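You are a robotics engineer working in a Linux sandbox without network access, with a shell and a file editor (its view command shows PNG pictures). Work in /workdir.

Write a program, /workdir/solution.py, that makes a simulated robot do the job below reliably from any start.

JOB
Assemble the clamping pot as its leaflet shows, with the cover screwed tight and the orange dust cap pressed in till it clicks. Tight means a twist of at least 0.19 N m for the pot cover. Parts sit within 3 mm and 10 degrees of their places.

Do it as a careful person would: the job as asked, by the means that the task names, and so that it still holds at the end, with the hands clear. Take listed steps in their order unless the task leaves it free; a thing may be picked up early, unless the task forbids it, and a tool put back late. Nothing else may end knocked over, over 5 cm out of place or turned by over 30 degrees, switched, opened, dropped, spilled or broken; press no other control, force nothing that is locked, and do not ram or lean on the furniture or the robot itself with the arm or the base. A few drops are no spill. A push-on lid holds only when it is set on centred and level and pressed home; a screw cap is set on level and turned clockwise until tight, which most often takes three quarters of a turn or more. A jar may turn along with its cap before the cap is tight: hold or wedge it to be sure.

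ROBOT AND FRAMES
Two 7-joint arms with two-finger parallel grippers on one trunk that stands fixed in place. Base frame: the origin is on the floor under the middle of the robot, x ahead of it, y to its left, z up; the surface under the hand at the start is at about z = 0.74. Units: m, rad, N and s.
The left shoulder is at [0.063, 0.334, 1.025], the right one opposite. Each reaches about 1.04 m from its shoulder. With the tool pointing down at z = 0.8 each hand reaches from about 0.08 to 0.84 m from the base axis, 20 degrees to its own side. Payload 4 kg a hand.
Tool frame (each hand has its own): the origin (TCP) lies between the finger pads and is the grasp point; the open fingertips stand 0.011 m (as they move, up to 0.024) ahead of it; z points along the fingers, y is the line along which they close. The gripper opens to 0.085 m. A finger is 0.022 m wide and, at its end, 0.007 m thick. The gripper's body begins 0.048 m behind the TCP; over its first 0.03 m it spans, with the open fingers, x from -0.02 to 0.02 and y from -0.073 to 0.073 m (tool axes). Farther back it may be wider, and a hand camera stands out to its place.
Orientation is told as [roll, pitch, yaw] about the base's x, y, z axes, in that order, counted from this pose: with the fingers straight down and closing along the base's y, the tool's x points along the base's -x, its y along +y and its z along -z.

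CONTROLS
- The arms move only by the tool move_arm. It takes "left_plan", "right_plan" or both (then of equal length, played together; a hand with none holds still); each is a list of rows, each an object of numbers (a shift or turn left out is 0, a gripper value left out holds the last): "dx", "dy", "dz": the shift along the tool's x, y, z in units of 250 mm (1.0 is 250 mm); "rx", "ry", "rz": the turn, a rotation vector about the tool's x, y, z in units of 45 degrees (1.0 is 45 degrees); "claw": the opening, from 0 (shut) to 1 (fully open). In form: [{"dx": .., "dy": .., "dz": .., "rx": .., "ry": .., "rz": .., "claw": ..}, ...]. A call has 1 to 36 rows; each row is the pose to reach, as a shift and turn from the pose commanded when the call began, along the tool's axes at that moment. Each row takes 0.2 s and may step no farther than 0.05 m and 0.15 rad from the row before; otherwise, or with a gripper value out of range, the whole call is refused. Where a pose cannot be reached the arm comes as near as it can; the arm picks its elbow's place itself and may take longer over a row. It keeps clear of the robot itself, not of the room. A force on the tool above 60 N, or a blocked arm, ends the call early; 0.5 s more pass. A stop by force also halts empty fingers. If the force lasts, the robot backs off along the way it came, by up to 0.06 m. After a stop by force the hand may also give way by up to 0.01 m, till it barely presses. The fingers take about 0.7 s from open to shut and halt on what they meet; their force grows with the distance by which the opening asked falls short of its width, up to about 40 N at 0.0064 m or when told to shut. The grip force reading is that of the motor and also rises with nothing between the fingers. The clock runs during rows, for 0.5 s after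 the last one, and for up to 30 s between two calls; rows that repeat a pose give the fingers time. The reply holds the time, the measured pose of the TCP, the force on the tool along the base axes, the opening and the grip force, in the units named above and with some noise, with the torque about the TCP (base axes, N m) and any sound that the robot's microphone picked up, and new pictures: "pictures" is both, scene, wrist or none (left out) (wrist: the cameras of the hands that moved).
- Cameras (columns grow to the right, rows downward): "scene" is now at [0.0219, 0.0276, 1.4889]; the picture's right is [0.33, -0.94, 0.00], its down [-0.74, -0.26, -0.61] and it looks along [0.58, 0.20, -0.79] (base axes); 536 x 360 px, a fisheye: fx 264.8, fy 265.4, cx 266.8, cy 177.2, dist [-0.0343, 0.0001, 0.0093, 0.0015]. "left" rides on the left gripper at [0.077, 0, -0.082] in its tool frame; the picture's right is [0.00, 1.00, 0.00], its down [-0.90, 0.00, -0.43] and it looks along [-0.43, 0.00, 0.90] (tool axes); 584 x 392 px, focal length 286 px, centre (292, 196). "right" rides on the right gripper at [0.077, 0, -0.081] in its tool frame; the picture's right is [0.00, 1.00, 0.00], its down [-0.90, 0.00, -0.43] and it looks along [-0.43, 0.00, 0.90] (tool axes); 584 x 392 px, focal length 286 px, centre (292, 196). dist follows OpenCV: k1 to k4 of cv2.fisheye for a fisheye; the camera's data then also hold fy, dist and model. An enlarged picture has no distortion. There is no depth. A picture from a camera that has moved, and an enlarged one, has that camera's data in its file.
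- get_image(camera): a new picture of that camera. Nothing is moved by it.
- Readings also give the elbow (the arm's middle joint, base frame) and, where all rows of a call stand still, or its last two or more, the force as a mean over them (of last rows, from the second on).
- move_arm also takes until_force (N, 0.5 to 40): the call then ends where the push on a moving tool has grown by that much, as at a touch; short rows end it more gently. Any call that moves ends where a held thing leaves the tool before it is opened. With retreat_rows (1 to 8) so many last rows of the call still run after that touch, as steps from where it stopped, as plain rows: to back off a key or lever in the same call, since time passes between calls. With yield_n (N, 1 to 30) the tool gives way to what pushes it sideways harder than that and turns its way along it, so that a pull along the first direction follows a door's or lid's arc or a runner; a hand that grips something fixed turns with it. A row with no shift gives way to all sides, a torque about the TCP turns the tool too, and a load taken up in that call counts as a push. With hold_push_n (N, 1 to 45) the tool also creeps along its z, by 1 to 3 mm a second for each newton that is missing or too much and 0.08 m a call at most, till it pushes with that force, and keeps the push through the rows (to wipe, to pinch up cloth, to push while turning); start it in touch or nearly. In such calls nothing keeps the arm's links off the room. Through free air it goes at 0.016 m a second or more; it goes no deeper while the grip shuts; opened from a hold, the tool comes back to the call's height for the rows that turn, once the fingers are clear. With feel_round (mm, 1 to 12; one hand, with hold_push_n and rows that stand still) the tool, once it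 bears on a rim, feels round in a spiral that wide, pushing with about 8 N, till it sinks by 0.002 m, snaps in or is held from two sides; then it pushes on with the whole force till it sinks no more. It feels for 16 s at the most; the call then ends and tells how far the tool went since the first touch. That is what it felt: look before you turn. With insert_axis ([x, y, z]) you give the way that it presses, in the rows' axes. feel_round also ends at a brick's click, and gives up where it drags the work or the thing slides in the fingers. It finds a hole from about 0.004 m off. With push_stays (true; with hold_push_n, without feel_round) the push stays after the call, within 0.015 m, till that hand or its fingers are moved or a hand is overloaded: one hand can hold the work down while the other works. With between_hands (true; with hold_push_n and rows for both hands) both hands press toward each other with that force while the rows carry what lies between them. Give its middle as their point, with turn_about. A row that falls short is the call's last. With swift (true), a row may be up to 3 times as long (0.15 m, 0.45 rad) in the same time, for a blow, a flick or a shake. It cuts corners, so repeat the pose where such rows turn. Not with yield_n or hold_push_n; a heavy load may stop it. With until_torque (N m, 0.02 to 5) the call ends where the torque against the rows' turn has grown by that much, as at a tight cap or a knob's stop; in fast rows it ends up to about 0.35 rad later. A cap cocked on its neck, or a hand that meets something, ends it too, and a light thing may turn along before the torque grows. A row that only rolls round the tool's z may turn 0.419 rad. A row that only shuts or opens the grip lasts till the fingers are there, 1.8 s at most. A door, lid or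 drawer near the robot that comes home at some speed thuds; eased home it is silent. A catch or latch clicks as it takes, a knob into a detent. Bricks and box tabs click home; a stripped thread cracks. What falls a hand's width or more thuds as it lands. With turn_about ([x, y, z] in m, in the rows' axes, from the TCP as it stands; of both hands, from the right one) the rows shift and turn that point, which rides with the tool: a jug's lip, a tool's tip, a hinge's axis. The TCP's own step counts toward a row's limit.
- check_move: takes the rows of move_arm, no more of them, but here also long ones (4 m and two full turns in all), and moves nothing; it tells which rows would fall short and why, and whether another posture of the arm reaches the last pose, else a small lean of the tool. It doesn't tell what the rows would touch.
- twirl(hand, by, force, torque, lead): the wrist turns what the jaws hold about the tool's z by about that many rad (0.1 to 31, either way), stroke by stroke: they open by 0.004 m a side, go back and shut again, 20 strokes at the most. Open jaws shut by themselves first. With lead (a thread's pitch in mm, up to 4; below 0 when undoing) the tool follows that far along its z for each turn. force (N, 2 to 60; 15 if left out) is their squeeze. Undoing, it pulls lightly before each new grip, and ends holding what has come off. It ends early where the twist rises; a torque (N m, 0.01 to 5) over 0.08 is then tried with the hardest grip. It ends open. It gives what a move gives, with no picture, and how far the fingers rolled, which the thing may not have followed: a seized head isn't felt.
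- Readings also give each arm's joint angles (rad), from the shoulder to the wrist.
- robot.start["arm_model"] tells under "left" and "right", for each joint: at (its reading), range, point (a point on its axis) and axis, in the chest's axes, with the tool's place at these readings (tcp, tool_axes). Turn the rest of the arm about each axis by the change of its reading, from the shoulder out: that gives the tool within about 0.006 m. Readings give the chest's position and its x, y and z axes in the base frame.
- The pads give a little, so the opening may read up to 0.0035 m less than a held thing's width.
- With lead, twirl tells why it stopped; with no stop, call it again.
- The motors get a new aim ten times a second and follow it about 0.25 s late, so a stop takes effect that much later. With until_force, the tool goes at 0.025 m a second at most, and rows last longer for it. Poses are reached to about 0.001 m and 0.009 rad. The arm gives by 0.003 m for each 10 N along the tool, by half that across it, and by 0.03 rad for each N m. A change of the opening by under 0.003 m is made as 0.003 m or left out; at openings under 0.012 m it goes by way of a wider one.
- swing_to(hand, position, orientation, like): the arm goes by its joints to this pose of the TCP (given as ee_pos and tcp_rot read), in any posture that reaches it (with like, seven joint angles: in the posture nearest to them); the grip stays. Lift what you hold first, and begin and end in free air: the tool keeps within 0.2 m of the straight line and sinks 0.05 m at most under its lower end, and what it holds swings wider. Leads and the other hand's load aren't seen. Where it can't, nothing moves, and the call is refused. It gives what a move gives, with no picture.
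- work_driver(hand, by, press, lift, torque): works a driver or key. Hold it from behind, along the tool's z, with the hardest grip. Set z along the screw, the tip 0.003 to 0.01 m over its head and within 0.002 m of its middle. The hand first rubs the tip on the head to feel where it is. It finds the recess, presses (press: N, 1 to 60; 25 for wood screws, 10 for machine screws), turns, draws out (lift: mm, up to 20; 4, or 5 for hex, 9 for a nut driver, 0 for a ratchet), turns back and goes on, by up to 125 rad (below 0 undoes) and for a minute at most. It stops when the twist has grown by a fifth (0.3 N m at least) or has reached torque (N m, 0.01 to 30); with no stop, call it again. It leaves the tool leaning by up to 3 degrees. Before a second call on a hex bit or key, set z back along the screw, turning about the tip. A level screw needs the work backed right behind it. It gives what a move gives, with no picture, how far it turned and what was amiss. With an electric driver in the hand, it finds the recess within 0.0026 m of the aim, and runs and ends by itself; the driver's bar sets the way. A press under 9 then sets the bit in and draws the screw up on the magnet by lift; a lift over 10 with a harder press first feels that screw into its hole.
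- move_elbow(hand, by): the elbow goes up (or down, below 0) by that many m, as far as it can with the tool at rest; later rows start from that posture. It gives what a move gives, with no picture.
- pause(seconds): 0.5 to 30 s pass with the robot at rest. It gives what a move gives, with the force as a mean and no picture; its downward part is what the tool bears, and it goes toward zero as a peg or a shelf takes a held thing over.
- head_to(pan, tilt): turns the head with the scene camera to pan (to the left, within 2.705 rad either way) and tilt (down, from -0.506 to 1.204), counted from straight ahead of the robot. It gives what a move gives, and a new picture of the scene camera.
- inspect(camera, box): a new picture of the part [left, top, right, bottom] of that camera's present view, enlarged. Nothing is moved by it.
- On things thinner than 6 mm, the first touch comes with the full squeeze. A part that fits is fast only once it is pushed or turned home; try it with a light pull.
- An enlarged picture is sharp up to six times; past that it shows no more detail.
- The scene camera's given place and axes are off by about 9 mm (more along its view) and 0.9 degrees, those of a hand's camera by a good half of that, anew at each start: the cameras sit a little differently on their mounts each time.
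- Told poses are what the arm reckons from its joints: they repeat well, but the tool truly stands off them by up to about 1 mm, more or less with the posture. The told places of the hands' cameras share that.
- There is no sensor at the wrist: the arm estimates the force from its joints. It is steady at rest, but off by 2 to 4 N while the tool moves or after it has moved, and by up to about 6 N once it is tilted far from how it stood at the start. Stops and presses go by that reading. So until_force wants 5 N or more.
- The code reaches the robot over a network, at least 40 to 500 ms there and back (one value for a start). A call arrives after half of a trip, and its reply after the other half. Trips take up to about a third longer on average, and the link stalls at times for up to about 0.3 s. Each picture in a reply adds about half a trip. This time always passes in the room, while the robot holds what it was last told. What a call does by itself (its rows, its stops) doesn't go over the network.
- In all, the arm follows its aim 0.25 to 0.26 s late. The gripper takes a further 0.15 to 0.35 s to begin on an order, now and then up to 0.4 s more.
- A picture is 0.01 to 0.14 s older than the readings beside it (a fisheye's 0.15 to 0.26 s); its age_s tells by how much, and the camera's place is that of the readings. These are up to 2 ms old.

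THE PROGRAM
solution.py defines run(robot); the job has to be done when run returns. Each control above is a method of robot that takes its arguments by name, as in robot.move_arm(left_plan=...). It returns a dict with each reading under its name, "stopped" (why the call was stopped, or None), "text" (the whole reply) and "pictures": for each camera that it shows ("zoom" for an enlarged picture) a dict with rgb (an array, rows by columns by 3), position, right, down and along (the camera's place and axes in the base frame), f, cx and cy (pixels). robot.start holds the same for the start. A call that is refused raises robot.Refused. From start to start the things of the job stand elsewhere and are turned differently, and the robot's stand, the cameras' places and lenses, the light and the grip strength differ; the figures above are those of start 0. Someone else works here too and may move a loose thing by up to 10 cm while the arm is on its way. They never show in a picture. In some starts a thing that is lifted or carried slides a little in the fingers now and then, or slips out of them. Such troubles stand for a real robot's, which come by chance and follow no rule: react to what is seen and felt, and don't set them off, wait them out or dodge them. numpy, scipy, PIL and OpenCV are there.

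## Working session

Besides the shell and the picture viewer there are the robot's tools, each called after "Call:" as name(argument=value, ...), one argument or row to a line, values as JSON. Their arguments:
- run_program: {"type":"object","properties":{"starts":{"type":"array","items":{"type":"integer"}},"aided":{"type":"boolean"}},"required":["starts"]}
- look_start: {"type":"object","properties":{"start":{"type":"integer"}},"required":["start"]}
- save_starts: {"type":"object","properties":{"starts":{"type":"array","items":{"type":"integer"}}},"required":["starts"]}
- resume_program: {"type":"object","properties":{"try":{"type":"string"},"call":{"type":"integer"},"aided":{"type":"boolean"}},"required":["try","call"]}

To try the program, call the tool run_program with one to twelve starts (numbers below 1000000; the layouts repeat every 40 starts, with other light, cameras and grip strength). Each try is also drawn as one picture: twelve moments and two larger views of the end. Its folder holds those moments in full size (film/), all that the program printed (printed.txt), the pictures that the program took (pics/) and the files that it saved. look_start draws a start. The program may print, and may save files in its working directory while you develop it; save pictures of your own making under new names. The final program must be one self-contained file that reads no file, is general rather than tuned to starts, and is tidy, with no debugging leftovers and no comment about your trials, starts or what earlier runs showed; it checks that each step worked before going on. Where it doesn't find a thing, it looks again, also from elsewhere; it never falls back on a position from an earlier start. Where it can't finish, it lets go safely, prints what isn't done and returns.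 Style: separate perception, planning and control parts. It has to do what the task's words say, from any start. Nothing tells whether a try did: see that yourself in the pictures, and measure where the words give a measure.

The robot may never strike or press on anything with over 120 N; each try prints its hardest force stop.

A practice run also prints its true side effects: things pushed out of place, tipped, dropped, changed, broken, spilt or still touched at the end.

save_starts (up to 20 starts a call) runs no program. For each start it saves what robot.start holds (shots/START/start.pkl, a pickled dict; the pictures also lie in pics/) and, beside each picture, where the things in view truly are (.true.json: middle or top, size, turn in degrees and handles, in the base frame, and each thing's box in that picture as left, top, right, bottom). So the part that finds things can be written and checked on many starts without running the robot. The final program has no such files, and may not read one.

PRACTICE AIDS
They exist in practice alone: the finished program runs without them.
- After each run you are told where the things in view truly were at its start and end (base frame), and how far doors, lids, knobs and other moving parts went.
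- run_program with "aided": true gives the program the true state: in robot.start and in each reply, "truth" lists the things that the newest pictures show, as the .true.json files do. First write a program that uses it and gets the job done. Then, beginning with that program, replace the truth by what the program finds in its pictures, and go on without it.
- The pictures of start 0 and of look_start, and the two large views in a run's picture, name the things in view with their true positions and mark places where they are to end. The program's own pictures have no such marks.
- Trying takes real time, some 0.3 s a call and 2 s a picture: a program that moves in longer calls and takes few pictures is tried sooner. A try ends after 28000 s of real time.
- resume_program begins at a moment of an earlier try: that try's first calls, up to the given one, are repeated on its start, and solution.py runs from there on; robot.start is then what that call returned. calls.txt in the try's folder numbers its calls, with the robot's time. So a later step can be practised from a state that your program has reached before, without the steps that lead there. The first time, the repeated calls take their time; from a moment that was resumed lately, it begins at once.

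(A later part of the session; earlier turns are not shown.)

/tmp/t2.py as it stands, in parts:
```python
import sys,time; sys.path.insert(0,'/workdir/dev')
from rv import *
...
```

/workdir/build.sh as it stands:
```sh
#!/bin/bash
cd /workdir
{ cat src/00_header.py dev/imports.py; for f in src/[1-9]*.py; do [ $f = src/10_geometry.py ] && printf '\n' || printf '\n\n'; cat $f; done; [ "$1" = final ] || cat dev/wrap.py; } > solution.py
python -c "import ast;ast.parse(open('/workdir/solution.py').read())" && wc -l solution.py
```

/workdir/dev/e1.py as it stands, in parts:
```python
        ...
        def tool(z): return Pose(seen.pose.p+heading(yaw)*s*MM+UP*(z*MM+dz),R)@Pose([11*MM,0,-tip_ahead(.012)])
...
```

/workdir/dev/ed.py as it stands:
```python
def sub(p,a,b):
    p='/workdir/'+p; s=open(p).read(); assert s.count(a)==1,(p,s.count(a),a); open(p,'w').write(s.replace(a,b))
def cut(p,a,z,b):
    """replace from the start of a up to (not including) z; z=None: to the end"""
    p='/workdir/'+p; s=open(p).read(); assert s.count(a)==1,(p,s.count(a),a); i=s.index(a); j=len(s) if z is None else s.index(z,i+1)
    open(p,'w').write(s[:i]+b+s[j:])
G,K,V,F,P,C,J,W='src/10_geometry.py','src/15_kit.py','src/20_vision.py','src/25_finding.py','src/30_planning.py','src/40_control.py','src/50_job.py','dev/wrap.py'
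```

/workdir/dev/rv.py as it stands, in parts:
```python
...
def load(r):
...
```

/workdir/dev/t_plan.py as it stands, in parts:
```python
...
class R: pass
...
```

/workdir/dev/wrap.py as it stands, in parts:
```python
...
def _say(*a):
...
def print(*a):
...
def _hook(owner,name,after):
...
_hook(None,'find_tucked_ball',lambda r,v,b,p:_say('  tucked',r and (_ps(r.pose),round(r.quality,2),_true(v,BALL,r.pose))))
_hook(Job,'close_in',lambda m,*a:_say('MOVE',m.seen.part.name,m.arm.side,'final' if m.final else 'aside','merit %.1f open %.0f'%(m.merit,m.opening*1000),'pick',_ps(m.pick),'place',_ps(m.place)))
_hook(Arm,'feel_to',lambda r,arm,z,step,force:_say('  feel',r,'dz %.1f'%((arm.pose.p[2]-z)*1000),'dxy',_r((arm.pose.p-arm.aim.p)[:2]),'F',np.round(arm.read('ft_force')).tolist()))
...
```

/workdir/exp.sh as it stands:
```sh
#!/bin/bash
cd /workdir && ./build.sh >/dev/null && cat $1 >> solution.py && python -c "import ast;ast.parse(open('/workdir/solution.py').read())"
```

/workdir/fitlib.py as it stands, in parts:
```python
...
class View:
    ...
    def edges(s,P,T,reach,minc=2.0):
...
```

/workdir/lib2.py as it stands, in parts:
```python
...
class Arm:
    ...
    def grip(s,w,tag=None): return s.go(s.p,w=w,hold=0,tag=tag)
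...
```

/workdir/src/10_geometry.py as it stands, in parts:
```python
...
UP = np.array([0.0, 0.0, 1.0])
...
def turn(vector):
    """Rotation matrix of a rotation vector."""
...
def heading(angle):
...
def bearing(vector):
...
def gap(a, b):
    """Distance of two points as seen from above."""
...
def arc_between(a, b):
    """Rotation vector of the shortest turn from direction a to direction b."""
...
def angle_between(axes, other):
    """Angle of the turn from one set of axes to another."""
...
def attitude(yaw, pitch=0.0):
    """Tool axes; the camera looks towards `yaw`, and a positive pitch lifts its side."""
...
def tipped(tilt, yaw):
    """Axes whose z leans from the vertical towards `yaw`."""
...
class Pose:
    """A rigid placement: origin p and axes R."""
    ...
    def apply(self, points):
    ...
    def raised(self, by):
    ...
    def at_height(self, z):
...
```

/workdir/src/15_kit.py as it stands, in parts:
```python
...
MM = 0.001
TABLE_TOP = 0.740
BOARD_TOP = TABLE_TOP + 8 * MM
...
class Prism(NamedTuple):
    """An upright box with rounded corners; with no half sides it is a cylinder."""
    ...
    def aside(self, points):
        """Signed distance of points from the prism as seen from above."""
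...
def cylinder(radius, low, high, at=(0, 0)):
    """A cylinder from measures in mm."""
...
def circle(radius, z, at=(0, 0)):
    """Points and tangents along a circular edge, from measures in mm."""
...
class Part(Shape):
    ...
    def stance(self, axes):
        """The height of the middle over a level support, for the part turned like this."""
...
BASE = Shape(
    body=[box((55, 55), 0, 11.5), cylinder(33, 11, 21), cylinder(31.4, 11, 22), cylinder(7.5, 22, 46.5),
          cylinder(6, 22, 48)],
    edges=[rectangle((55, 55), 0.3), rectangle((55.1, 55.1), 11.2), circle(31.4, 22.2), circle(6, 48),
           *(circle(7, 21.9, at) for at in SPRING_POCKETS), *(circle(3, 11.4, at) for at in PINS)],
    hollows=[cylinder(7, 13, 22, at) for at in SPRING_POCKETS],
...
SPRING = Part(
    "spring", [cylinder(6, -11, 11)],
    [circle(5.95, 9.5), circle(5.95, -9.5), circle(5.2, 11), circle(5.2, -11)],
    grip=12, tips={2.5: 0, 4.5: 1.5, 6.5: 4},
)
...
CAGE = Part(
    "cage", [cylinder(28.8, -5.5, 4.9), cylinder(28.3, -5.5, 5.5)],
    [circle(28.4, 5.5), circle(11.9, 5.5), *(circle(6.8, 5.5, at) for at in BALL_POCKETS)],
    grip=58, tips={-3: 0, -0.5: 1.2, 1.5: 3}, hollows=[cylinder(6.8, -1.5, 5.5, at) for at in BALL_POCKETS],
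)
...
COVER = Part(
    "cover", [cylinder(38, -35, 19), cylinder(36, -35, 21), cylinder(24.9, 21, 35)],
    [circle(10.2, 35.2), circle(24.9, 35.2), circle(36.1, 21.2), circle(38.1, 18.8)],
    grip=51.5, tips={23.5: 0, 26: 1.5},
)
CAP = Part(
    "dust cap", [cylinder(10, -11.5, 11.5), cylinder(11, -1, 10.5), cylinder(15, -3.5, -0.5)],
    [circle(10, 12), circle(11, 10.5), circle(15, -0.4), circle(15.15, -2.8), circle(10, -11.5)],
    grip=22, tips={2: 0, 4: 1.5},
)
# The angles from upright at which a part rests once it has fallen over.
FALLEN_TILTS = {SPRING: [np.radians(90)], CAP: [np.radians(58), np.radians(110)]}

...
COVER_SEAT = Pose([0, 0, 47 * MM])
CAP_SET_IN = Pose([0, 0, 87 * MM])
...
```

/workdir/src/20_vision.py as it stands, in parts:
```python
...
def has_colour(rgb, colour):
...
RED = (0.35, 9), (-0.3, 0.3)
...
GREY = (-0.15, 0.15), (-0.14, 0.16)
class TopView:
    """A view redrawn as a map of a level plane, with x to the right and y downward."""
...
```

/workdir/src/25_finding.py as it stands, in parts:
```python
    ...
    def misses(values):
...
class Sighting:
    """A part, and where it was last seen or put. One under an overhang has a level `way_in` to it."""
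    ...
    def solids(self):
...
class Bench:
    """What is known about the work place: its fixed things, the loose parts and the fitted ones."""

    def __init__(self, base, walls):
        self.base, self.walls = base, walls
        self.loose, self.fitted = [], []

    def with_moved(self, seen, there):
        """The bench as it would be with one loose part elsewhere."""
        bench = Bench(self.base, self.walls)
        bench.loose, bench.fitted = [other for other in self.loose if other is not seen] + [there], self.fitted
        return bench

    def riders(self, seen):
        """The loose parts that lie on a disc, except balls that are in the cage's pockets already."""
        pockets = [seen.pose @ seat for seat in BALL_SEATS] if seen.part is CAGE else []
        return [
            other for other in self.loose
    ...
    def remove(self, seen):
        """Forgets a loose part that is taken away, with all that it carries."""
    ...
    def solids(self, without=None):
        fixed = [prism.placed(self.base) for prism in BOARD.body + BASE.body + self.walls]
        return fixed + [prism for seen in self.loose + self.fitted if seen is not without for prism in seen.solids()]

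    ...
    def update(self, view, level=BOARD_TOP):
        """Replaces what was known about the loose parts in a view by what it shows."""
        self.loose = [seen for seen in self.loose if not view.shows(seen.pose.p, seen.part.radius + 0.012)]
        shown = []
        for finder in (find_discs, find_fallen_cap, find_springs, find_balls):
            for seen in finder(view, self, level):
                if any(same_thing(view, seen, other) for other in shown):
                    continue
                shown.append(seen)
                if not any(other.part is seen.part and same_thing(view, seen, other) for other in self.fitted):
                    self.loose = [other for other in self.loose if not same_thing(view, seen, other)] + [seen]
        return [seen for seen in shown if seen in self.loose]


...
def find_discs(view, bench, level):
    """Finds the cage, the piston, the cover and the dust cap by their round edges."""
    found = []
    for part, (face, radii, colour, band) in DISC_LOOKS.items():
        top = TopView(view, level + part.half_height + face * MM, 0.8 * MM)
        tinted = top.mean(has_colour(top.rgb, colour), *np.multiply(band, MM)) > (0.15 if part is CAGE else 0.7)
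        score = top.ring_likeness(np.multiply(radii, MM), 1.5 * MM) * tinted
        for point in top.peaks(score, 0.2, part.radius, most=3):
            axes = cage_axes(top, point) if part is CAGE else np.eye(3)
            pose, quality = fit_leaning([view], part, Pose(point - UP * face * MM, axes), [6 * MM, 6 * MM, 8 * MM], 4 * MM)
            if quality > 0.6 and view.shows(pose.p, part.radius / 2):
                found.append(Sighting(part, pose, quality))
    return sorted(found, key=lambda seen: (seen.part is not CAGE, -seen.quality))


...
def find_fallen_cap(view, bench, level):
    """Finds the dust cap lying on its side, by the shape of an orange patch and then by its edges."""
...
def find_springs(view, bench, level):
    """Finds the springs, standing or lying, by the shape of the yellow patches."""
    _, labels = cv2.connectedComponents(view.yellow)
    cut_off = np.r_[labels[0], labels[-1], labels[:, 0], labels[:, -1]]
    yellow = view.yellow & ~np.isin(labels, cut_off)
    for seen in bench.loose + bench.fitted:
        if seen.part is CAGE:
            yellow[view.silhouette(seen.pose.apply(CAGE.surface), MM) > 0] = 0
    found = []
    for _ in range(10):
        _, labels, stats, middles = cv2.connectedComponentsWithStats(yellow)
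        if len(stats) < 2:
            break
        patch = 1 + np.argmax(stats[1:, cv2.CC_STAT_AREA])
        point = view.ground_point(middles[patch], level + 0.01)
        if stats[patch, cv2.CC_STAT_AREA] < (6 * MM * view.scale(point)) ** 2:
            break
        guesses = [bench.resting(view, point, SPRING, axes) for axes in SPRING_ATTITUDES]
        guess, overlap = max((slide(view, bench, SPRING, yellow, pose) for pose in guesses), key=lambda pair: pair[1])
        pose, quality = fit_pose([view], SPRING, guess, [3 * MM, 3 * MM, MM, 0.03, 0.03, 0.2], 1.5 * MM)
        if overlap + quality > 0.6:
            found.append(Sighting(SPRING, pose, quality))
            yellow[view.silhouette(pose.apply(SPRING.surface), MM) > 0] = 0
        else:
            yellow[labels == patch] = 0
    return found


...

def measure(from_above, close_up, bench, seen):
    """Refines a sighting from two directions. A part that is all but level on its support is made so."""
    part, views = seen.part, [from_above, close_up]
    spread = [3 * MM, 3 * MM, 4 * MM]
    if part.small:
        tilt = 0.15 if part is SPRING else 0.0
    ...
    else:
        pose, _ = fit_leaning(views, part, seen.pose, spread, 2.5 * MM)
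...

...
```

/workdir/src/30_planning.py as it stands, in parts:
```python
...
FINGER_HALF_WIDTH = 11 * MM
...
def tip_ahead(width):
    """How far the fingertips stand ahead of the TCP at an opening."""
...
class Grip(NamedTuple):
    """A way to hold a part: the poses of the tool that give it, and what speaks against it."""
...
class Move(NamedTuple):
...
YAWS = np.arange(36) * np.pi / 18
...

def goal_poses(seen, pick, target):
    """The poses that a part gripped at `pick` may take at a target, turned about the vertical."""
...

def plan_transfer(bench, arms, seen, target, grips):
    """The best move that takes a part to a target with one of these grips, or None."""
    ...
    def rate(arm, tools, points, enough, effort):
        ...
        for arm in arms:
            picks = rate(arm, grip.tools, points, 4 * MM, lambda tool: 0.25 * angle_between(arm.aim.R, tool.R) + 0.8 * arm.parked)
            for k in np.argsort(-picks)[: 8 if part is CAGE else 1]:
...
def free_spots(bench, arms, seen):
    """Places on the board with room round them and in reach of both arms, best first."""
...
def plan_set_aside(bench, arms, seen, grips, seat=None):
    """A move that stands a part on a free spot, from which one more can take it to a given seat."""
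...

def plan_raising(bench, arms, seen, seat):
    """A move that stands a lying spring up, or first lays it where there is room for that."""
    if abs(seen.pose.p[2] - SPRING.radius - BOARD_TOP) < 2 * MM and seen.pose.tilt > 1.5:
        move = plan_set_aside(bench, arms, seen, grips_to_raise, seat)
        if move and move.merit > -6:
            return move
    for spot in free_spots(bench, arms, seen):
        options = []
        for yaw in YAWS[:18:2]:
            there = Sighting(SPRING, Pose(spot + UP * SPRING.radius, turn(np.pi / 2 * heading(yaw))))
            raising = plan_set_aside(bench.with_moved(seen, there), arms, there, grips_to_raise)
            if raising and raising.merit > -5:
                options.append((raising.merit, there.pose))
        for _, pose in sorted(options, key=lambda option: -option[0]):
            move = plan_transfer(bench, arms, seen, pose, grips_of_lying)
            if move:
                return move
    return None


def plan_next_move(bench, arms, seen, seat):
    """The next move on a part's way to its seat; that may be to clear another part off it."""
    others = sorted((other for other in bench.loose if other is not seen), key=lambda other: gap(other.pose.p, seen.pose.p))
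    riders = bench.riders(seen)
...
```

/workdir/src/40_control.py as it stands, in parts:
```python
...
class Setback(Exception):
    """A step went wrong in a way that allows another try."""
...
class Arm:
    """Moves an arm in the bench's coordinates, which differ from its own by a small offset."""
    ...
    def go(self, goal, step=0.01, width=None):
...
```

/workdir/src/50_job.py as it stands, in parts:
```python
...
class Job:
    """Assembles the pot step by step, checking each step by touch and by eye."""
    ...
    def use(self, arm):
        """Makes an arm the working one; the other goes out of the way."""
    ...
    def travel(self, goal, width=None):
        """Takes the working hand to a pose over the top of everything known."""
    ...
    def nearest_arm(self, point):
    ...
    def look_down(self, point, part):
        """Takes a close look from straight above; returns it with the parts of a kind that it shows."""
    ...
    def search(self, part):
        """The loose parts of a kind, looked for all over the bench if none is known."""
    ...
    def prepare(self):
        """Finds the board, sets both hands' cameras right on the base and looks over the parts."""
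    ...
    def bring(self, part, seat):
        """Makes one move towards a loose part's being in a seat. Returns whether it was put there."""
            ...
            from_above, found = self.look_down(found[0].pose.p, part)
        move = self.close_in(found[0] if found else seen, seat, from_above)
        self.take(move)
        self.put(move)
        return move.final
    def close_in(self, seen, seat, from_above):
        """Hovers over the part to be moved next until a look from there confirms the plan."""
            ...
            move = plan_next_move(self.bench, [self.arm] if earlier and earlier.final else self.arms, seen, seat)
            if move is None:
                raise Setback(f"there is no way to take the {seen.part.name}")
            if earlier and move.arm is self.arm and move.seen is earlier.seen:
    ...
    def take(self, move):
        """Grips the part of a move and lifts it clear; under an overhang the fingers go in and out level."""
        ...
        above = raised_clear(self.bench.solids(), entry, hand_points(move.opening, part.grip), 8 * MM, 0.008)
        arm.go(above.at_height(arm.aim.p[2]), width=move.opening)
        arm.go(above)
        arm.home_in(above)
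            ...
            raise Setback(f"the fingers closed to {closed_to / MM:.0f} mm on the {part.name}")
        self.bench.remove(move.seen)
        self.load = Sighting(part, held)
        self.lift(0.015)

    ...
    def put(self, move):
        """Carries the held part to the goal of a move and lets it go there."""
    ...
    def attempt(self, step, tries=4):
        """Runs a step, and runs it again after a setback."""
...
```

View /workdir/v/a.png

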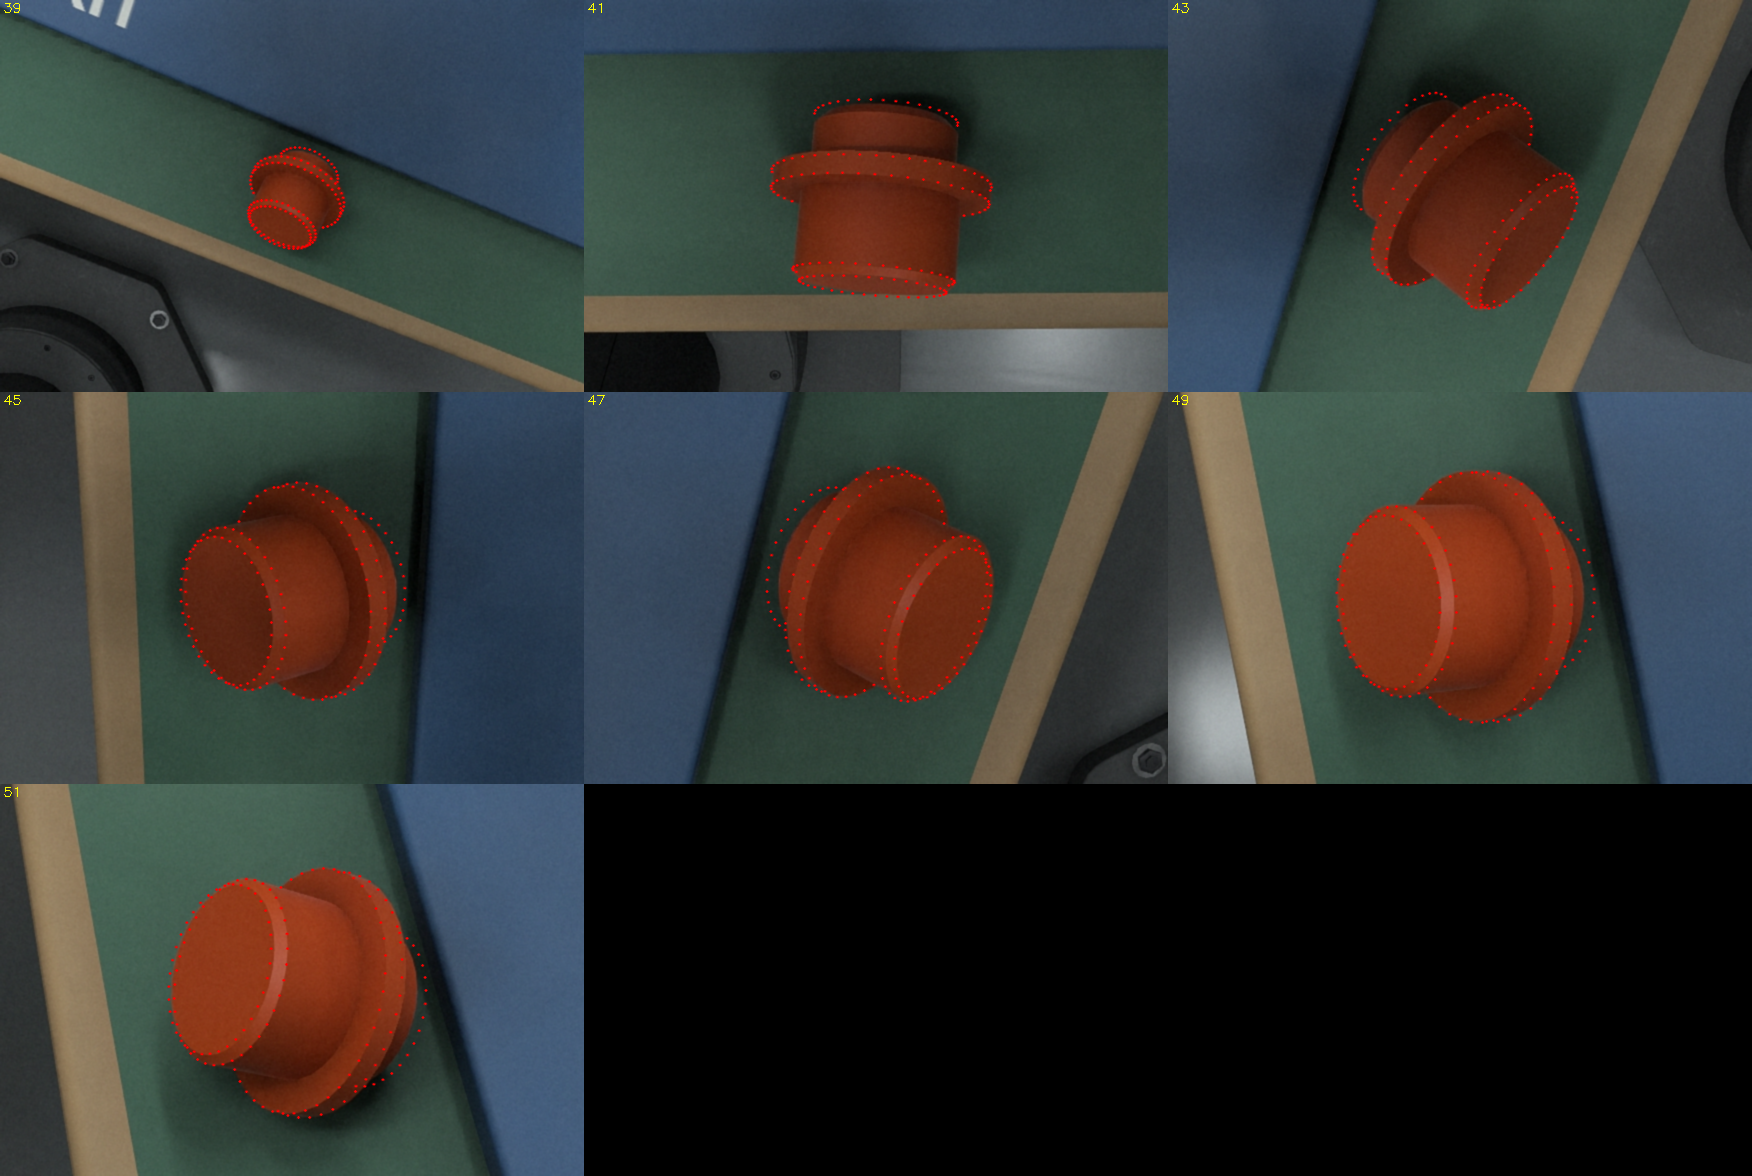

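```bash
cd /workdir && cat > /tmp/p4.py <<'EOF'
import sys; sys.path.insert(0,'/workdir/dev')
from ed import *
sub(K,'''[cylinder(10, -11.5, 11.5), cylinder(11, -1, 10.5), cylinder(15, -3.5, -0.5)]''','''[cylinder(8.7, -11.5, 0), cylinder(10, -9.7, 11.5), cylinder(11, -1, 10.5), cylinder(15, -3, -0.5)]''')
sub(K,'''circle(10, -11.5)]''','''circle(10, -9.7)]''')
sub(K,'np.radians(58)','np.radians(53)')
# planning
cut(P,'''def goal_poses(''','''    if seen.part is CAGE:
        return [Pose(target.p''','''def grips_on_head(seen):
    """Slanting grips on a fallen dust cap, with one corner of the fingertips close to its flange."""
    head, yaw = Pose(seen.pose.apply(UP * 7 * MM), turn(arc_between(UP, seen.pose.axis))), bearing(seen.pose.axis)
    pads = [Pose([side * (FINGER_HALF_WIDTH - 4.2 * MM), 0, 4.2 * MM - tip_ahead(CAP.grip)]) for side in (-1, 1)]
    for slant in (0.5, 0.75, 1.0, 1.25, 1.55):
        wrists = [Pose(R=attitude(yaw, -slant)), Pose(R=attitude(yaw + np.pi, slant))]
        yield Grip(slant, CAP.grip + 15 * MM, [head @ wrist @ pad for wrist, pad in zip(wrists, pads)])


# For a fallen part: the grips that stand it up, and those that lay it down elsewhere.
FALLEN_GRIPS = {SPRING: (grips_to_raise, grips_of_lying), CAP: (grips_on_head, grips_on_head)}


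def goal_poses(seen, pick, target):
    """The poses that a part gripped at `pick` may take at a target, turned about the vertical."""
    axis = seen.pose.axis
    if target.tilt > np.pi / 4:
        swung = turn(UP * (bearing(target.axis) - bearing(axis))) @ seen.pose.R
        axes = turn(arc_between(swung[:, 2], target.axis)) @ swung
        return [Pose(target.p, turn(UP * yaw) @ axes) for yaw in ((0, np.pi) if seen.part is SPRING else (0,))]
    if seen.part is SPRING and axis @ pick.axis > 0:
        axis = -axis
    axes = turn(arc_between(axis, target.axis)) @ seen.pose.R
''')
cut(P,'''def plan_raising(''','''def plan_next_move(''','''def plan_raising(bench, arms, seen, seat):
    """A move that stands a fallen part up, or first lays it where and how that can be done."""
    part, (to_raise, to_lay) = seen.part, FALLEN_GRIPS[seen.part]
    if part is CAP or (abs(seen.pose.p[2] - SPRING.radius - BOARD_TOP) < 2 * MM and seen.pose.tilt > 1.5):
        move = plan_set_aside(bench, arms, seen, to_raise, seat)
        if move and move.merit > -6:
            return move
    for spot in free_spots(bench, arms, seen):
        options = []
        for yaw in YAWS[:18:2] if part is SPRING else YAWS[::3]:
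            axes = tipped(FALLEN_TILTS[part][0], yaw)
            there = Sighting(part, Pose(spot + UP * part.stance(axes), axes))
            raising = plan_set_aside(bench.with_moved(seen, there), arms, there, to_raise)
            if raising and raising.merit > -5:
                options.append((raising.merit, there.pose))
        for _, pose in sorted(options, key=lambda option: -option[0]):
            move = plan_transfer(bench, arms, seen, pose, to_lay)
            if move:
                return move
    return None


''')
# clutter and failed grips
sub(F,'''    """What is known about the work place: its fixed things, the loose parts and the fitted ones."""

    def __init__(self, base, walls):
        self.base, self.walls = base, walls
        self.loose, self.fitted = [], []
''','''    """What is known about the work place: its fixed things, the loose parts and the fitted ones.

    `clutter` stands for foreign things round the part in work, `misses` for grips that came to nothing.
    """

    def __init__(self, base, walls):
        self.base, self.walls = base, walls
        self.loose, self.fitted, self.clutter, self.misses = [], [], [], []
''')
sub(F,'''BOARD.body + BASE.body + self.walls]
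        return fixed + [''','''BOARD.body + BASE.body + self.walls] + self.clutter
        return fixed + [''')
sub(F,'''def measure(from_above''','''def find_clutter(view, bench, seen):
    """Boxes that fence off the red and the bright grey things on the table round a part."""
    bounds = seen.pose.p[:2] - seen.part.radius - 0.04, seen.pose.p[:2] + seen.part.radius + 0.04
    top = TopView(view, TABLE_TOP + 12 * MM, MM, bounds)
    foreign = top.valid & (has_colour(top.rgb, RED) | has_colour(top.rgb, GREY) & (top.rgb.min(-1) > 130))
    for solid in bench.solids():
        foreign &= solid.aside(top.points) > 3 * MM
    points, boxes = top.points[cv2.morphologyEx(np.uint8(foreign), cv2.MORPH_OPEN, np.ones((4, 4))) > 0], []
    while len(points) and len(boxes) < 5:
        nearest = points[np.argmin(np.linalg.norm((points - seen.pose.p)[:, :2], axis=1))]
        away = bearing(nearest - seen.pose.p)
        boxes.append(Prism(TABLE_TOP, TABLE_TOP + 22 * MM, 0.0, (0.01, 0.015), (nearest + 0.01 * heading(away))[:2], away))
        points = points[boxes[-1].aside(points) > 2 * MM]
    return boxes


def measure(from_above''')
sub(P,'''            picks = rate(arm, grip.tools, points, 4 * MM, lambda tool: 0.25 * angle_between(arm.aim.R, tool.R) + 0.8 * arm.parked)''',
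'''            picks = rate(arm, grip.tools, points, 4 * MM, lambda tool: approach_effort(bench, arm, tool))''')
sub(P,'''def plan_transfer(''','''def approach_effort(bench, arm, tool):
    """The cost of bringing an arm to a grip; one like a grip that has missed costs more."""
    alike = sum(gap(tool.p, miss.p) < 0.02 and abs(tool.R[:, 1] @ miss.R[:, 1]) > 0.8 for miss in bench.misses)
    return 0.25 * angle_between(arm.aim.R, tool.R) + 0.8 * arm.parked + 3 * alike


def plan_transfer(''')
sub(J,'''        move = self.close_in(found[0] if found else seen, seat, from_above)
        self.take(move)
''','''        seen = found[0] if found else seen
        self.bench.clutter = []
        self.bench.clutter = find_clutter(from_above, self.bench, seen)
        move = self.close_in(seen, seat, from_above)
        self.take(move)
''')
sub(J,'''            if move is None:
                raise Setback(f"there is no way''','''            if move is None and self.bench.clutter:
                self.bench.clutter = []
                continue
            if move is None:
                raise Setback(f"there is no way''')
sub(J,'''        arm.go(above.at_height(arm.aim.p[2]), width=move.opening)
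''','''        self.bench.misses.append(move.pick)
        arm.go(above.at_height(arm.aim.p[2]), width=move.opening)
''')
sub(J,'''        self.bench.remove(move.seen)
''','''        self.bench.remove(move.seen)
        self.bench.misses = []
''')
sub(W,'''_hook(Job,'close_in',''','''_hook(None,'find_clutter',lambda r,v,b,s:r and _say('  clutter',[round(float(x.aside(s.pose.p))*1000) for x in r]))
_hook(Job,'close_in',''')
EOF
python /tmp/p4.py && python /tmp/t2.py && cat dev/t_plan.py | head -40
```

```text
[array([ 0.45138258, -0.18215925,  0.762     ])]
[ 0.452  -0.1786  0.7538] [-0.8   0.11  0.59] 0.86 0.9
[ 0.452  -0.1787  0.7538] [-0.8   0.1   0.59] 0.9 0.89
[ 0.4517 -0.1784  0.7538] [-0.74  0.29  0.6 ] 0.44 0.86
[ 0.4515 -0.1787  0.7538] [-0.08  0.79  0.6 ] 0.4 0.86
[ 0.4519 -0.178   0.7539] [-0.64 -0.69 -0.35] 0.42 0.86
[ 0.451  -0.1785  0.7539] [ 0.85  0.39 -0.35] 0.37 0.85
0.2640233039855957 [<rv.Sighting object at 0x7ff8f3799400>]
[array([ 0.45171661, -0.18214704,  0.762     ])]
[ 0.4513 -0.1795  0.7539] [-0.8  0.1  0.6] 0.82 0.9
[ 0.4511 -0.1792  0.7539] [-0.93  0.02 -0.36] 0.52 0.9
[ 0.4511 -0.1796  0.754 ] [-0.92  0.16 -0.35] 0.57 0.89
[ 0.4513 -0.1795  0.7538] [-0.8   0.09  0.6 ] 0.81 0.89
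[ 0.4503 -0.1792  0.7539] [ 0.63 -0.69 -0.35] 0.46 0.88
[ 0.4501 -0.1785  0.7538] [ 0.54 -0.61  0.59] 0.49 0.88
0.235518217086792 [<rv.Sighting object at 0x7ff8f3aa6c10>]
[array([ 0.36084709, -0.12590389,  0.762     ])]
[ 0.3594 -0.1223  0.7538] [ 0.24 -0.76  0.61] 0.56 0.93
[ 0.3595 -0.1222  0.7539] [ 0.36 -0.71  0.61] 0.48 0.92
[ 0.3592 -0.123   0.754 ] [0.65 0.45 0.61] 0.49 0.92
[ 0.3589 -0.1225  0.7538] [0.73 0.34 0.6 ] 0.46 0.92
[ 0.3596 -0.1223  0.7538] [ 0.51 -0.61  0.6 ] 0.32 0.92
[ 0.3581 -0.1216  0.7517] [-0.01  0.01  1.  ] 0.48 0.92
0.23938989639282227 [<rv.Sighting object at 0x7ff8f3aa6ad0>]
[array([ 0.35881148, -0.12386507,  0.762     ])]
[ 0.3593 -0.1222  0.7515] [-0. -0.  1.] 0.61 0.96
[ 0.3595 -0.1227  0.7539] [0.07 0.8  0.59] 0.36 0.94
[ 0.3593 -0.1227  0.754 ] [0.25 0.76 0.59] 0.39 0.94
[ 0.3595 -0.1228  0.754 ] [-0.1  0.8  0.6] 0.44 0.93
[ 0.359  -0.1213  0.7539] [ 0.24 -0.77  0.6 ] 0.43 0.93
[ 0.3588 -0.1225  0.7538] [0.44 0.68 0.59] 0.47 0.93
0.3524940013885498 []
import sys; sys.path.insert(0,'/workdir/dev')
from base import *
import time,json
N={'die spring':SPRING,'pot piston':PISTON,'ball cage':CAGE,'steel ball':BALL,'pot cover':COVER,'dust cap':CAP}
class R: pass
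for s in map(int,sys.argv[1:]):
    r=R(); r.start=pickle.load(open(f'/workdir/shots/{s}/start.pkl','rb')); arms=[Arm(r,'left'),Arm(r,'right')]
    for a in arms: a.aim=a.rest
    L=log(s); B=np.array([t['centre'] for t in L[0][1]['truth'] if t['name']=='clamping pot base'][0]); B[2]=.748
    sv=View(L[0][1]['pic']); bench=Bench(Pose(B),find_leaflet(sv,find_board(sv)))
    for k,(t,o) in enumerate(L):
        if t.startswith('top') and (s,o['side']) in CAL:
            v=cview(s,o); b2=Bench(bench.base,[]); f=[f for f in b2.update(v) if f.part is N[o['target']['name']] and gap(f.pose.p,o['target']['centre'])<.008]
            if f: bench.loose.append(measure(v,cview(s,L[k+1][1]),b2,f[0]))
    out=[]; t0=time.time()
    for part,seats in((SPRING,SPRING_SEATS),(PISTON,[PISTON_SEAT]),(CAGE,[CAGE_SEAT]),(BALL,[CAGE_SEAT@x.raised(.005) for x in BALL_SEATS]),(COVER,[COVER_SET_ON]),(CAP,[CAP_SEAT])):
        for seat in seats:
            c=[x for x in bench.loose if x.part is part]
            if not c: continue
            seen=c[0]
            for k in range(5):
                t1=time.time(); m=plan_next_move(bench,arms,seen,bench.base@seat)
                if m is None: out.append(f'{part.name} NONE {np.round(seen.pose.p-B,3)}'); bench.loose.remove(seen); break
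                out.append(f'{m.seen.part.name[:3]}{"" if m.final else "~"}:{m.arm.side[0]}{m.merit:.1f}/{m.pick.tilt:.1f},{m.place.tilt:.1f}'+(f'[{time.time()-t1:.0f}s]' if time.time()-t1>2 else ''))
                bench.loose.remove(m.seen); new=Sighting(m.seen.part,m.goal); (bench.fitted if m.final else bench.loose).append(new); m.arm.aim=m.place
                if m.final: break
                if m.seen is seen: seen=new
    print(s,B[:2],' '.join(out),'%.0fs'%(time.time()-t0))
```

```bash
cd /workdir && cat > /tmp/p5.py <<'EOF'
import sys; sys.path.insert(0,'/workdir/dev')
from ed import *
sub(F,'''(find_discs, find_fallen_cap, find_springs, find_balls)''','''(find_discs, find_springs, find_balls)''')
sub(F,'''by their round edges."""
    found = []''','''by their round edges."""
    found = find_fallen_cap(view, bench, level)''')
EOF
python /tmp/p5.py; cat > dev/t_cap.py <<'EOF'
import sys,time; sys.path.insert(0,'/workdir/dev')
from rv import *
class R: pass
r=R(); r.start=pickle.load(open(sorted(glob.glob('/workdir/shots/*/start.pkl'))[0],'rb')); arms=[Arm(r,'left'),Arm(r,'right')]
for a in arms: a.aim=a.rest
for B,rel in (([.65,-.08,.748],(-.199,-.099,-.008)),([.70,-.13,.748],(.05,-.2,0)),([.55,.02,.748],(-.13,-.22,0))):
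  for tilt in FALLEN_TILTS[CAP]:
    for yaw in np.radians([173,120,60,0,-60,-120]):
        bench=Bench(Pose(B),[]); bench.fitted=[Sighting(COVER,bench.base@COVER_SEAT)]
        ax=tipped(tilt,yaw); seen=Sighting(CAP,Pose(np.add(B,rel)+UP*CAP.stance(ax),ax)); bench.loose=[seen]; out=[]; t0=time.time()
        for k in range(5):
            m=plan_next_move(bench,arms,seen,bench.base@CAP_SET_IN)
            if m is None: out.append('NONE'); break
            out.append(f'{m.arm.side[0]}{m.merit:.1f}/{np.degrees(m.pick.tilt):.0f},{np.degrees(m.place.tilt):.0f}->t{np.degrees(m.goal.tilt):.0f}')
            if m.final: break
            seen=Sighting(CAP,m.goal); bench.loose=[seen]
        print(B[:2],round(np.degrees(tilt)),round(np.degrees(yaw)),' '.join(out),'%.1fs'%(time.time()-t0))
EOF
python dev/t_cap.py
```

```text
[0.65, -0.08] 53 173 l-1.4/24,29->t0 r-0.3/0,0->t0 0.0s
[0.65, -0.08] 53 120 l-1.5/10,43->t0 r-0.3/0,0->t0 0.0s
[0.65, -0.08] 53 60 l-2.1/10,43->t0 r-0.3/0,0->t0 0.0s
[0.65, -0.08] 53 0 r-1.8/10,43->t0 r-0.3/0,0->t0 0.0s
[0.65, -0.08] 53 -60 r-1.8/10,43->t0 r-0.3/0,0->t0 0.0s
[0.65, -0.08] 53 -120 l-1.8/10,43->t0 r-0.3/0,0->t0 0.1s
[0.65, -0.08] 110 173 l-4.0/21,36->t53 l-1.3/10,43->t0 r-0.3/0,0->t0 0.3s
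[0.65, -0.08] 110 120 r-6.2/21,36->t53 r-1.8/10,43->t0 r-0.3/0,0->t0 0.4s
[0.65, -0.08] 110 60 NONE 1.7s
[0.65, -0.08] 110 0 NONE 1.6s
[0.65, -0.08] 110 -60 NONE 1.6s
[0.65, -0.08] 110 -120 l-6.3/21,36->t53 l-1.3/10,43->t0 r-0.3/0,0->t0 0.3s
[0.7, -0.13] 53 173 r-1.4/10,43->t0 r-0.7/0,0->t0 0.0s
[0.7, -0.13] 53 120 r-1.4/24,29->t0 r-0.7/0,0->t0 0.0s
[0.7, -0.13] 53 60 r-3.0/4,57->t0 r-0.7/0,0->t0 0.0s
[0.7, -0.13] 53 0 r-2.4/4,57->t0 r-0.7/0,0->t0 0.0s
[0.7, -0.13] 53 -60 r-2.5/4,57->t0 r-0.7/0,0->t0 0.0s
[0.7, -0.13] 53 -120 r-1.8/10,43->t0 r-0.7/0,0->t0 0.0s
[0.7, -0.13] 110 173 r-4.4/21,36->t53 l-1.5/24,29->t0 r-0.7/0,0->t0 0.3s
[0.7, -0.13] 110 120 r-4.6/21,36->t53 l-1.5/24,29->t0 r-0.7/0,0->t0 0.3s
[0.7, -0.13] 110 60 NONE 1.4s
[0.7, -0.13] 110 0 NONE 1.4s
[0.7, -0.13] 110 -60 NONE 1.3s
[0.7, -0.13] 110 -120 r-5.5/21,36->t53 l-1.5/24,29->t0 r-0.7/0,0->t0 0.3s
[0.55, 0.02] 53 173 l-1.6/10,43->t0 r-0.2/0,0->t0 0.0s
[0.55, 0.02] 53 120 r-1.5/10,43->t0 r-0.2/0,0->t0 0.0s
[0.55, 0.02] 53 60 l-1.5/24,29->t0 r-0.2/0,0->t0 0.0s
[0.55, 0.02] 53 0 r-1.7/24,29->t0 r-0.2/0,0->t0 0.1s
[0.55, 0.02] 53 -60 r-1.7/24,29->t0 r-0.2/0,0->t0 0.0s
[0.55, 0.02] 53 -120 l-2.1/10,43->t0 r-0.2/0,0->t0 0.1s
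[0.55, 0.02] 110 173 l-5.1/21,36->t53 r-1.7/24,29->t0 r-0.2/0,0->t0 0.3s
[0.55, 0.02] 110 120 r-5.0/21,36->t53 r-1.3/10,43->t0 r-0.3/0,0->t0 0.6s
[0.55, 0.02] 110 60 l-4.9/21,36->t53 r-1.7/24,29->t0 r-0.2/0,0->t0 0.3s
[0.55, 0.02] 110 0 r-4.5/21,36->t53 r-1.3/10,43->t0 r-0.3/0,0->t0 0.5s
[0.55, 0.02] 110 -60 r-4.6/21,36->t53 r-1.3/10,43->t0 r-0.3/0,0->t0 0.5s
[0.55, 0.02] 110 -120 l-5.9/21,36->t53 r-1.7/24,29->t0 r-0.2/0,0->t0 0.3s
```

```bash
cd /workdir && cat > /tmp/p6.py <<'EOF'
import sys; sys.path.insert(0,'/workdir/dev')
from ed import *
cut(P,'''    head, yaw = Pose(seen.pose.apply(UP * 7''','''

# For a fallen part''','''    axes, yaw = turn(arc_between(UP, seen.pose.axis)), bearing(seen.pose.axis)
    pads = [Pose([side * (FINGER_HALF_WIDTH - 4.2 * MM), 0, 4.2 * MM - tip_ahead(CAP.grip)]) for side in (-1, 1)]
    for slant, height in [(0.5, 7), (0.75, 7), (1.0, 7), (1.25, 7), (1.55, 7), (1.85, 8.5)]:
        head, leans = seen.pose.apply(UP * height * MM), [attitude(yaw, -slant), attitude(yaw + np.pi, slant)]
        yield Grip(slant, CAP.grip + 15 * MM, [Pose(head, axes @ lean) @ pad for lean, pad in zip(leans, pads)])
''')
EOF
python /tmp/p6.py; python dev/t_cap.py | grep " 110 "; cat > dev/e4.py <<'EOF'

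def _run(robot):
    job=Job(robot); job.prepare(); seat=job.bench.base@Pose([-.1,-.06,.0115])
    def stand():
        for k in range(5):
            if job.attempt(lambda: job.bring(CAP,seat)): return
    def lay(tilt,yaw,grips):
        seen=job.search(CAP)[0]; job.use(job.nearest_arm(seen.pose.p)); seen=job.look_down(seen.pose.p,CAP)[1][0]; ax=tipped(tilt,yaw)
        m=plan_transfer(job.bench,job.arms,seen,Pose(job.bench.base.apply([-.03,-.1,CAP.stance(ax)]),ax),grips)
        if not m: return _b.print('no lay',tilt,yaw)
        job.use(m.arm); job.travel(m.pick.raised(.04),m.opening); job.take(m); job.put(m)
    stand()
    for yaw in (0.3,2.6):
        lay(np.radians(53),np.pi,grips_on_head); lay(np.radians(110),yaw,grips_on_head); stand()
EOF
./exp.sh dev/e4.py
```

```text
[0.65, -0.08] 110 173 l-4.0/21,36->t53 l-1.3/10,43->t0 r-0.3/0,0->t0 0.4s
[0.65, -0.08] 110 120 r-6.2/21,36->t53 r-1.8/10,43->t0 r-0.3/0,0->t0 0.4s
[0.65, -0.08] 110 60 NONE 1.8s
[0.65, -0.08] 110 0 NONE 1.6s
[0.65, -0.08] 110 -60 NONE 1.7s
[0.65, -0.08] 110 -120 l-6.3/21,36->t53 l-1.3/10,43->t0 r-0.3/0,0->t0 0.3s
[0.7, -0.13] 110 173 r-4.4/21,36->t53 l-1.5/24,29->t0 r-0.7/0,0->t0 0.3s
[0.7, -0.13] 110 120 r-4.6/21,36->t53 l-1.5/24,29->t0 r-0.7/0,0->t0 0.4s
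[0.7, -0.13] 110 60 r-4.6/4,53->t53 r-1.8/10,43->t0 r-0.7/0,0->t0 0.3s
[0.7, -0.13] 110 0 NONE 1.4s
[0.7, -0.13] 110 -60 r-4.2/4,53->t53 r-1.8/10,43->t0 r-0.7/0,0->t0 0.3s
[0.7, -0.13] 110 -120 r-5.5/21,36->t53 l-1.5/24,29->t0 r-0.7/0,0->t0 0.4s
[0.55, 0.02] 110 173 l-5.1/21,36->t53 r-1.7/24,29->t0 r-0.2/0,0->t0 0.3s
[0.55, 0.02] 110 120 r-3.4/4,53->t53 r-1.7/24,29->t0 r-0.2/0,0->t0 0.4s
[0.55, 0.02] 110 60 l-4.9/21,36->t53 r-1.7/24,29->t0 r-0.2/0,0->t0 0.4s
[0.55, 0.02] 110 0 l-3.3/4,53->t53 l-2.6/10,43->t0 r-0.2/0,0->t0 0.4s
[0.55, 0.02] 110 -60 l-3.7/4,53->t53 l-2.6/10,43->t0 r-0.2/0,0->t0 0.4s
[0.55, 0.02] 110 -120 r-3.5/4,53->t53 r-1.7/24,29->t0 r-0.2/0,0->t0 0.4s
```

Call:
run_program(
  starts=[35,28],
  aided=true,
)

```text
start 35: the program ran to its end; ended at 379 s after 184 calls; force stops 0; side effects: none; picture: runs/032_start35/film.png
truly, at the start (base frame, m): die spring middle [0.739, 0.139, 0.759], turned 126.0 degrees; die spring middle [0.604, 0.145, 0.759], turned 14.0 degrees; die spring middle [0.739, 0.227, 0.759], turned -65.0 degrees; pot piston middle [0.654, 0.251, 0.756], turned 8.0 degrees; ball cage middle [0.55, 0.028, 0.753], turned -103.0 degrees; steel ball middle [0.779, 0.184, 0.746], turned 95.0 degrees; steel ball middle [0.768, 0.22, 0.754], turned -47.0 degrees; steel ball middle [0.561, 0.244, 0.754], turned -52.0 degrees; pot cover middle [0.665, -0.209, 0.783], turned 23.0 degrees; dust cap middle [0.451, -0.179, 0.754], turned 105.0 degrees; pot kit board middle [0.62, -0.08, 0.75], turned -90.0 degrees; clamping pot base middle [0.65, -0.08, 0.772], turned -90.0 degrees; sliding jaw middle [0.71, 0.428, 0.751], turned 92.0 degrees
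truly, at the end (base frame, m): die spring middle [0.739, 0.139, 0.759], turned 126.0 degrees; die spring middle [0.604, 0.145, 0.759], turned 15.0 degrees; die spring middle [0.739, 0.227, 0.759], turned -65.0 degrees; pot piston middle [0.654, 0.251, 0.756], turned 8.0 degrees; ball cage middle [0.55, 0.028, 0.753], turned -103.0 degrees; steel ball middle [0.779, 0.184, 0.746], turned 95.0 degrees; steel ball middle [0.849, 0.223, 0.746], turned -96.0 degrees; steel ball middle [0.561, 0.244, 0.754], turned -52.0 degrees; pot cover middle [0.665, -0.209, 0.783], turned 23.0 degrees; dust cap middle [0.55, -0.14, 0.759], turned -131.0 degrees; pot kit board middle [0.62, -0.08, 0.75], turned -90.0 degrees; clamping pot base middle [0.65, -0.08, 0.772], turned -90.0 degrees; leaflet middle [0.893, -0.291, 0.873], turned -87.0 degrees
no lay 1.9198621771937625 0.3
no lay 0.9250245035569946 3.141592653589793
no lay 1.9198621771937625 2.6
clean

start 28: the program ran to its end; ended at 583 s after 208 calls; force stops 0; side effects: none; picture: runs/032_start28/film.png
truly, at the start (base frame, m): die spring middle [0.677, 0.139, 0.751], turned -165.0 degrees; die spring middle [0.625, 0.26, 0.759], turned 154.0 degrees; die spring middle [0.49, 0.304, 0.759], turned 168.0 degrees; die spring middle [0.511, 0.25, 0.759], turned -77.0 degrees; pot piston middle [0.562, 0.389, 0.748], turned 151.0 degrees; ball cage middle [0.46, 0.165, 0.753], turned -70.0 degrees; steel ball middle [0.593, 0.33, 0.754], turned 6.0 degrees; steel ball middle [0.522, 0.245, 0.754], turned 1.0 degrees; steel ball middle [0.513, 0.105, 0.754], turned 157.0 degrees; pot cover middle [0.458, -0.19, 0.783], turned -35.0 degrees; dust cap middle [0.359, -0.123, 0.754], turned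 38.0 degrees; clamping pot base middle [0.55, 0.02, 0.772], turned -90.0 degrees; pot kit board middle [0.52, 0.02, 0.75], turned -90.0 degrees; leaflet middle [0.806, -0.117, 0.873], turned -91.0 degrees; sliding jaw middle [0.61, 0.528, 0.751], turned 92.0 degrees; fixed jaw middle [0.61, 0.592, 0.751], turned 92.0 degrees
truly, at the end (base frame, m): die spring middle [0.677, 0.139, 0.751], turned -165.0 degrees; die spring middle [0.625, 0.26, 0.759], turned 154.0 degrees; die spring middle [0.49, 0.304, 0.759], turned 168.0 degrees; die spring middle [0.511, 0.25, 0.759], turned -77.0 degrees; pot piston middle [0.562, 0.389, 0.748], turned 151.0 degrees; ball cage middle [0.46, 0.165, 0.753], turned -70.0 degrees; steel ball middle [0.593, 0.33, 0.754], turned 6.0 degrees; steel ball middle [0.522, 0.245, 0.754], turned 1.0 degrees; steel ball middle [0.513, 0.105, 0.754], turned 157.0 degrees; pot cover middle [0.458, -0.19, 0.783], turned -35.0 degrees; dust cap middle [0.522, -0.082, 0.762], turned -128.0 degrees; clamping pot base middle [0.55, 0.02, 0.772], turned -90.0 degrees; pot kit board middle [0.52, 0.02, 0.75], turned -90.0 degrees; leaflet middle [0.806, -0.117, 0.873], turned -91.0 degrees; fixed jaw middle [0.61, 0.592, 0.751], turned 92.0 degrees; sliding jaw middle [0.61, 0.528, 0.751], turned 92.0 degrees
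Setback: no steady plan to take the dust cap; Setback: no steady plan to take the dust cap; Setback: no steady plan to take the dust cap; Setback: no steady plan to take the dust cap; CRASH               ~~~~~^^
  File "solution.py", line 2043, in stand
    if job.attempt(lambda: job.bring(CAP,seat)): return
       ~~~~~~~~~~~^^^^^^^^^^^^^^^^^^^^^^^^^^^^^
  File "solution.py", line 1837, in attempt
    raise Unfinished(reason)
<run_path>.Unfinished: no steady plan to take the dust cap
```

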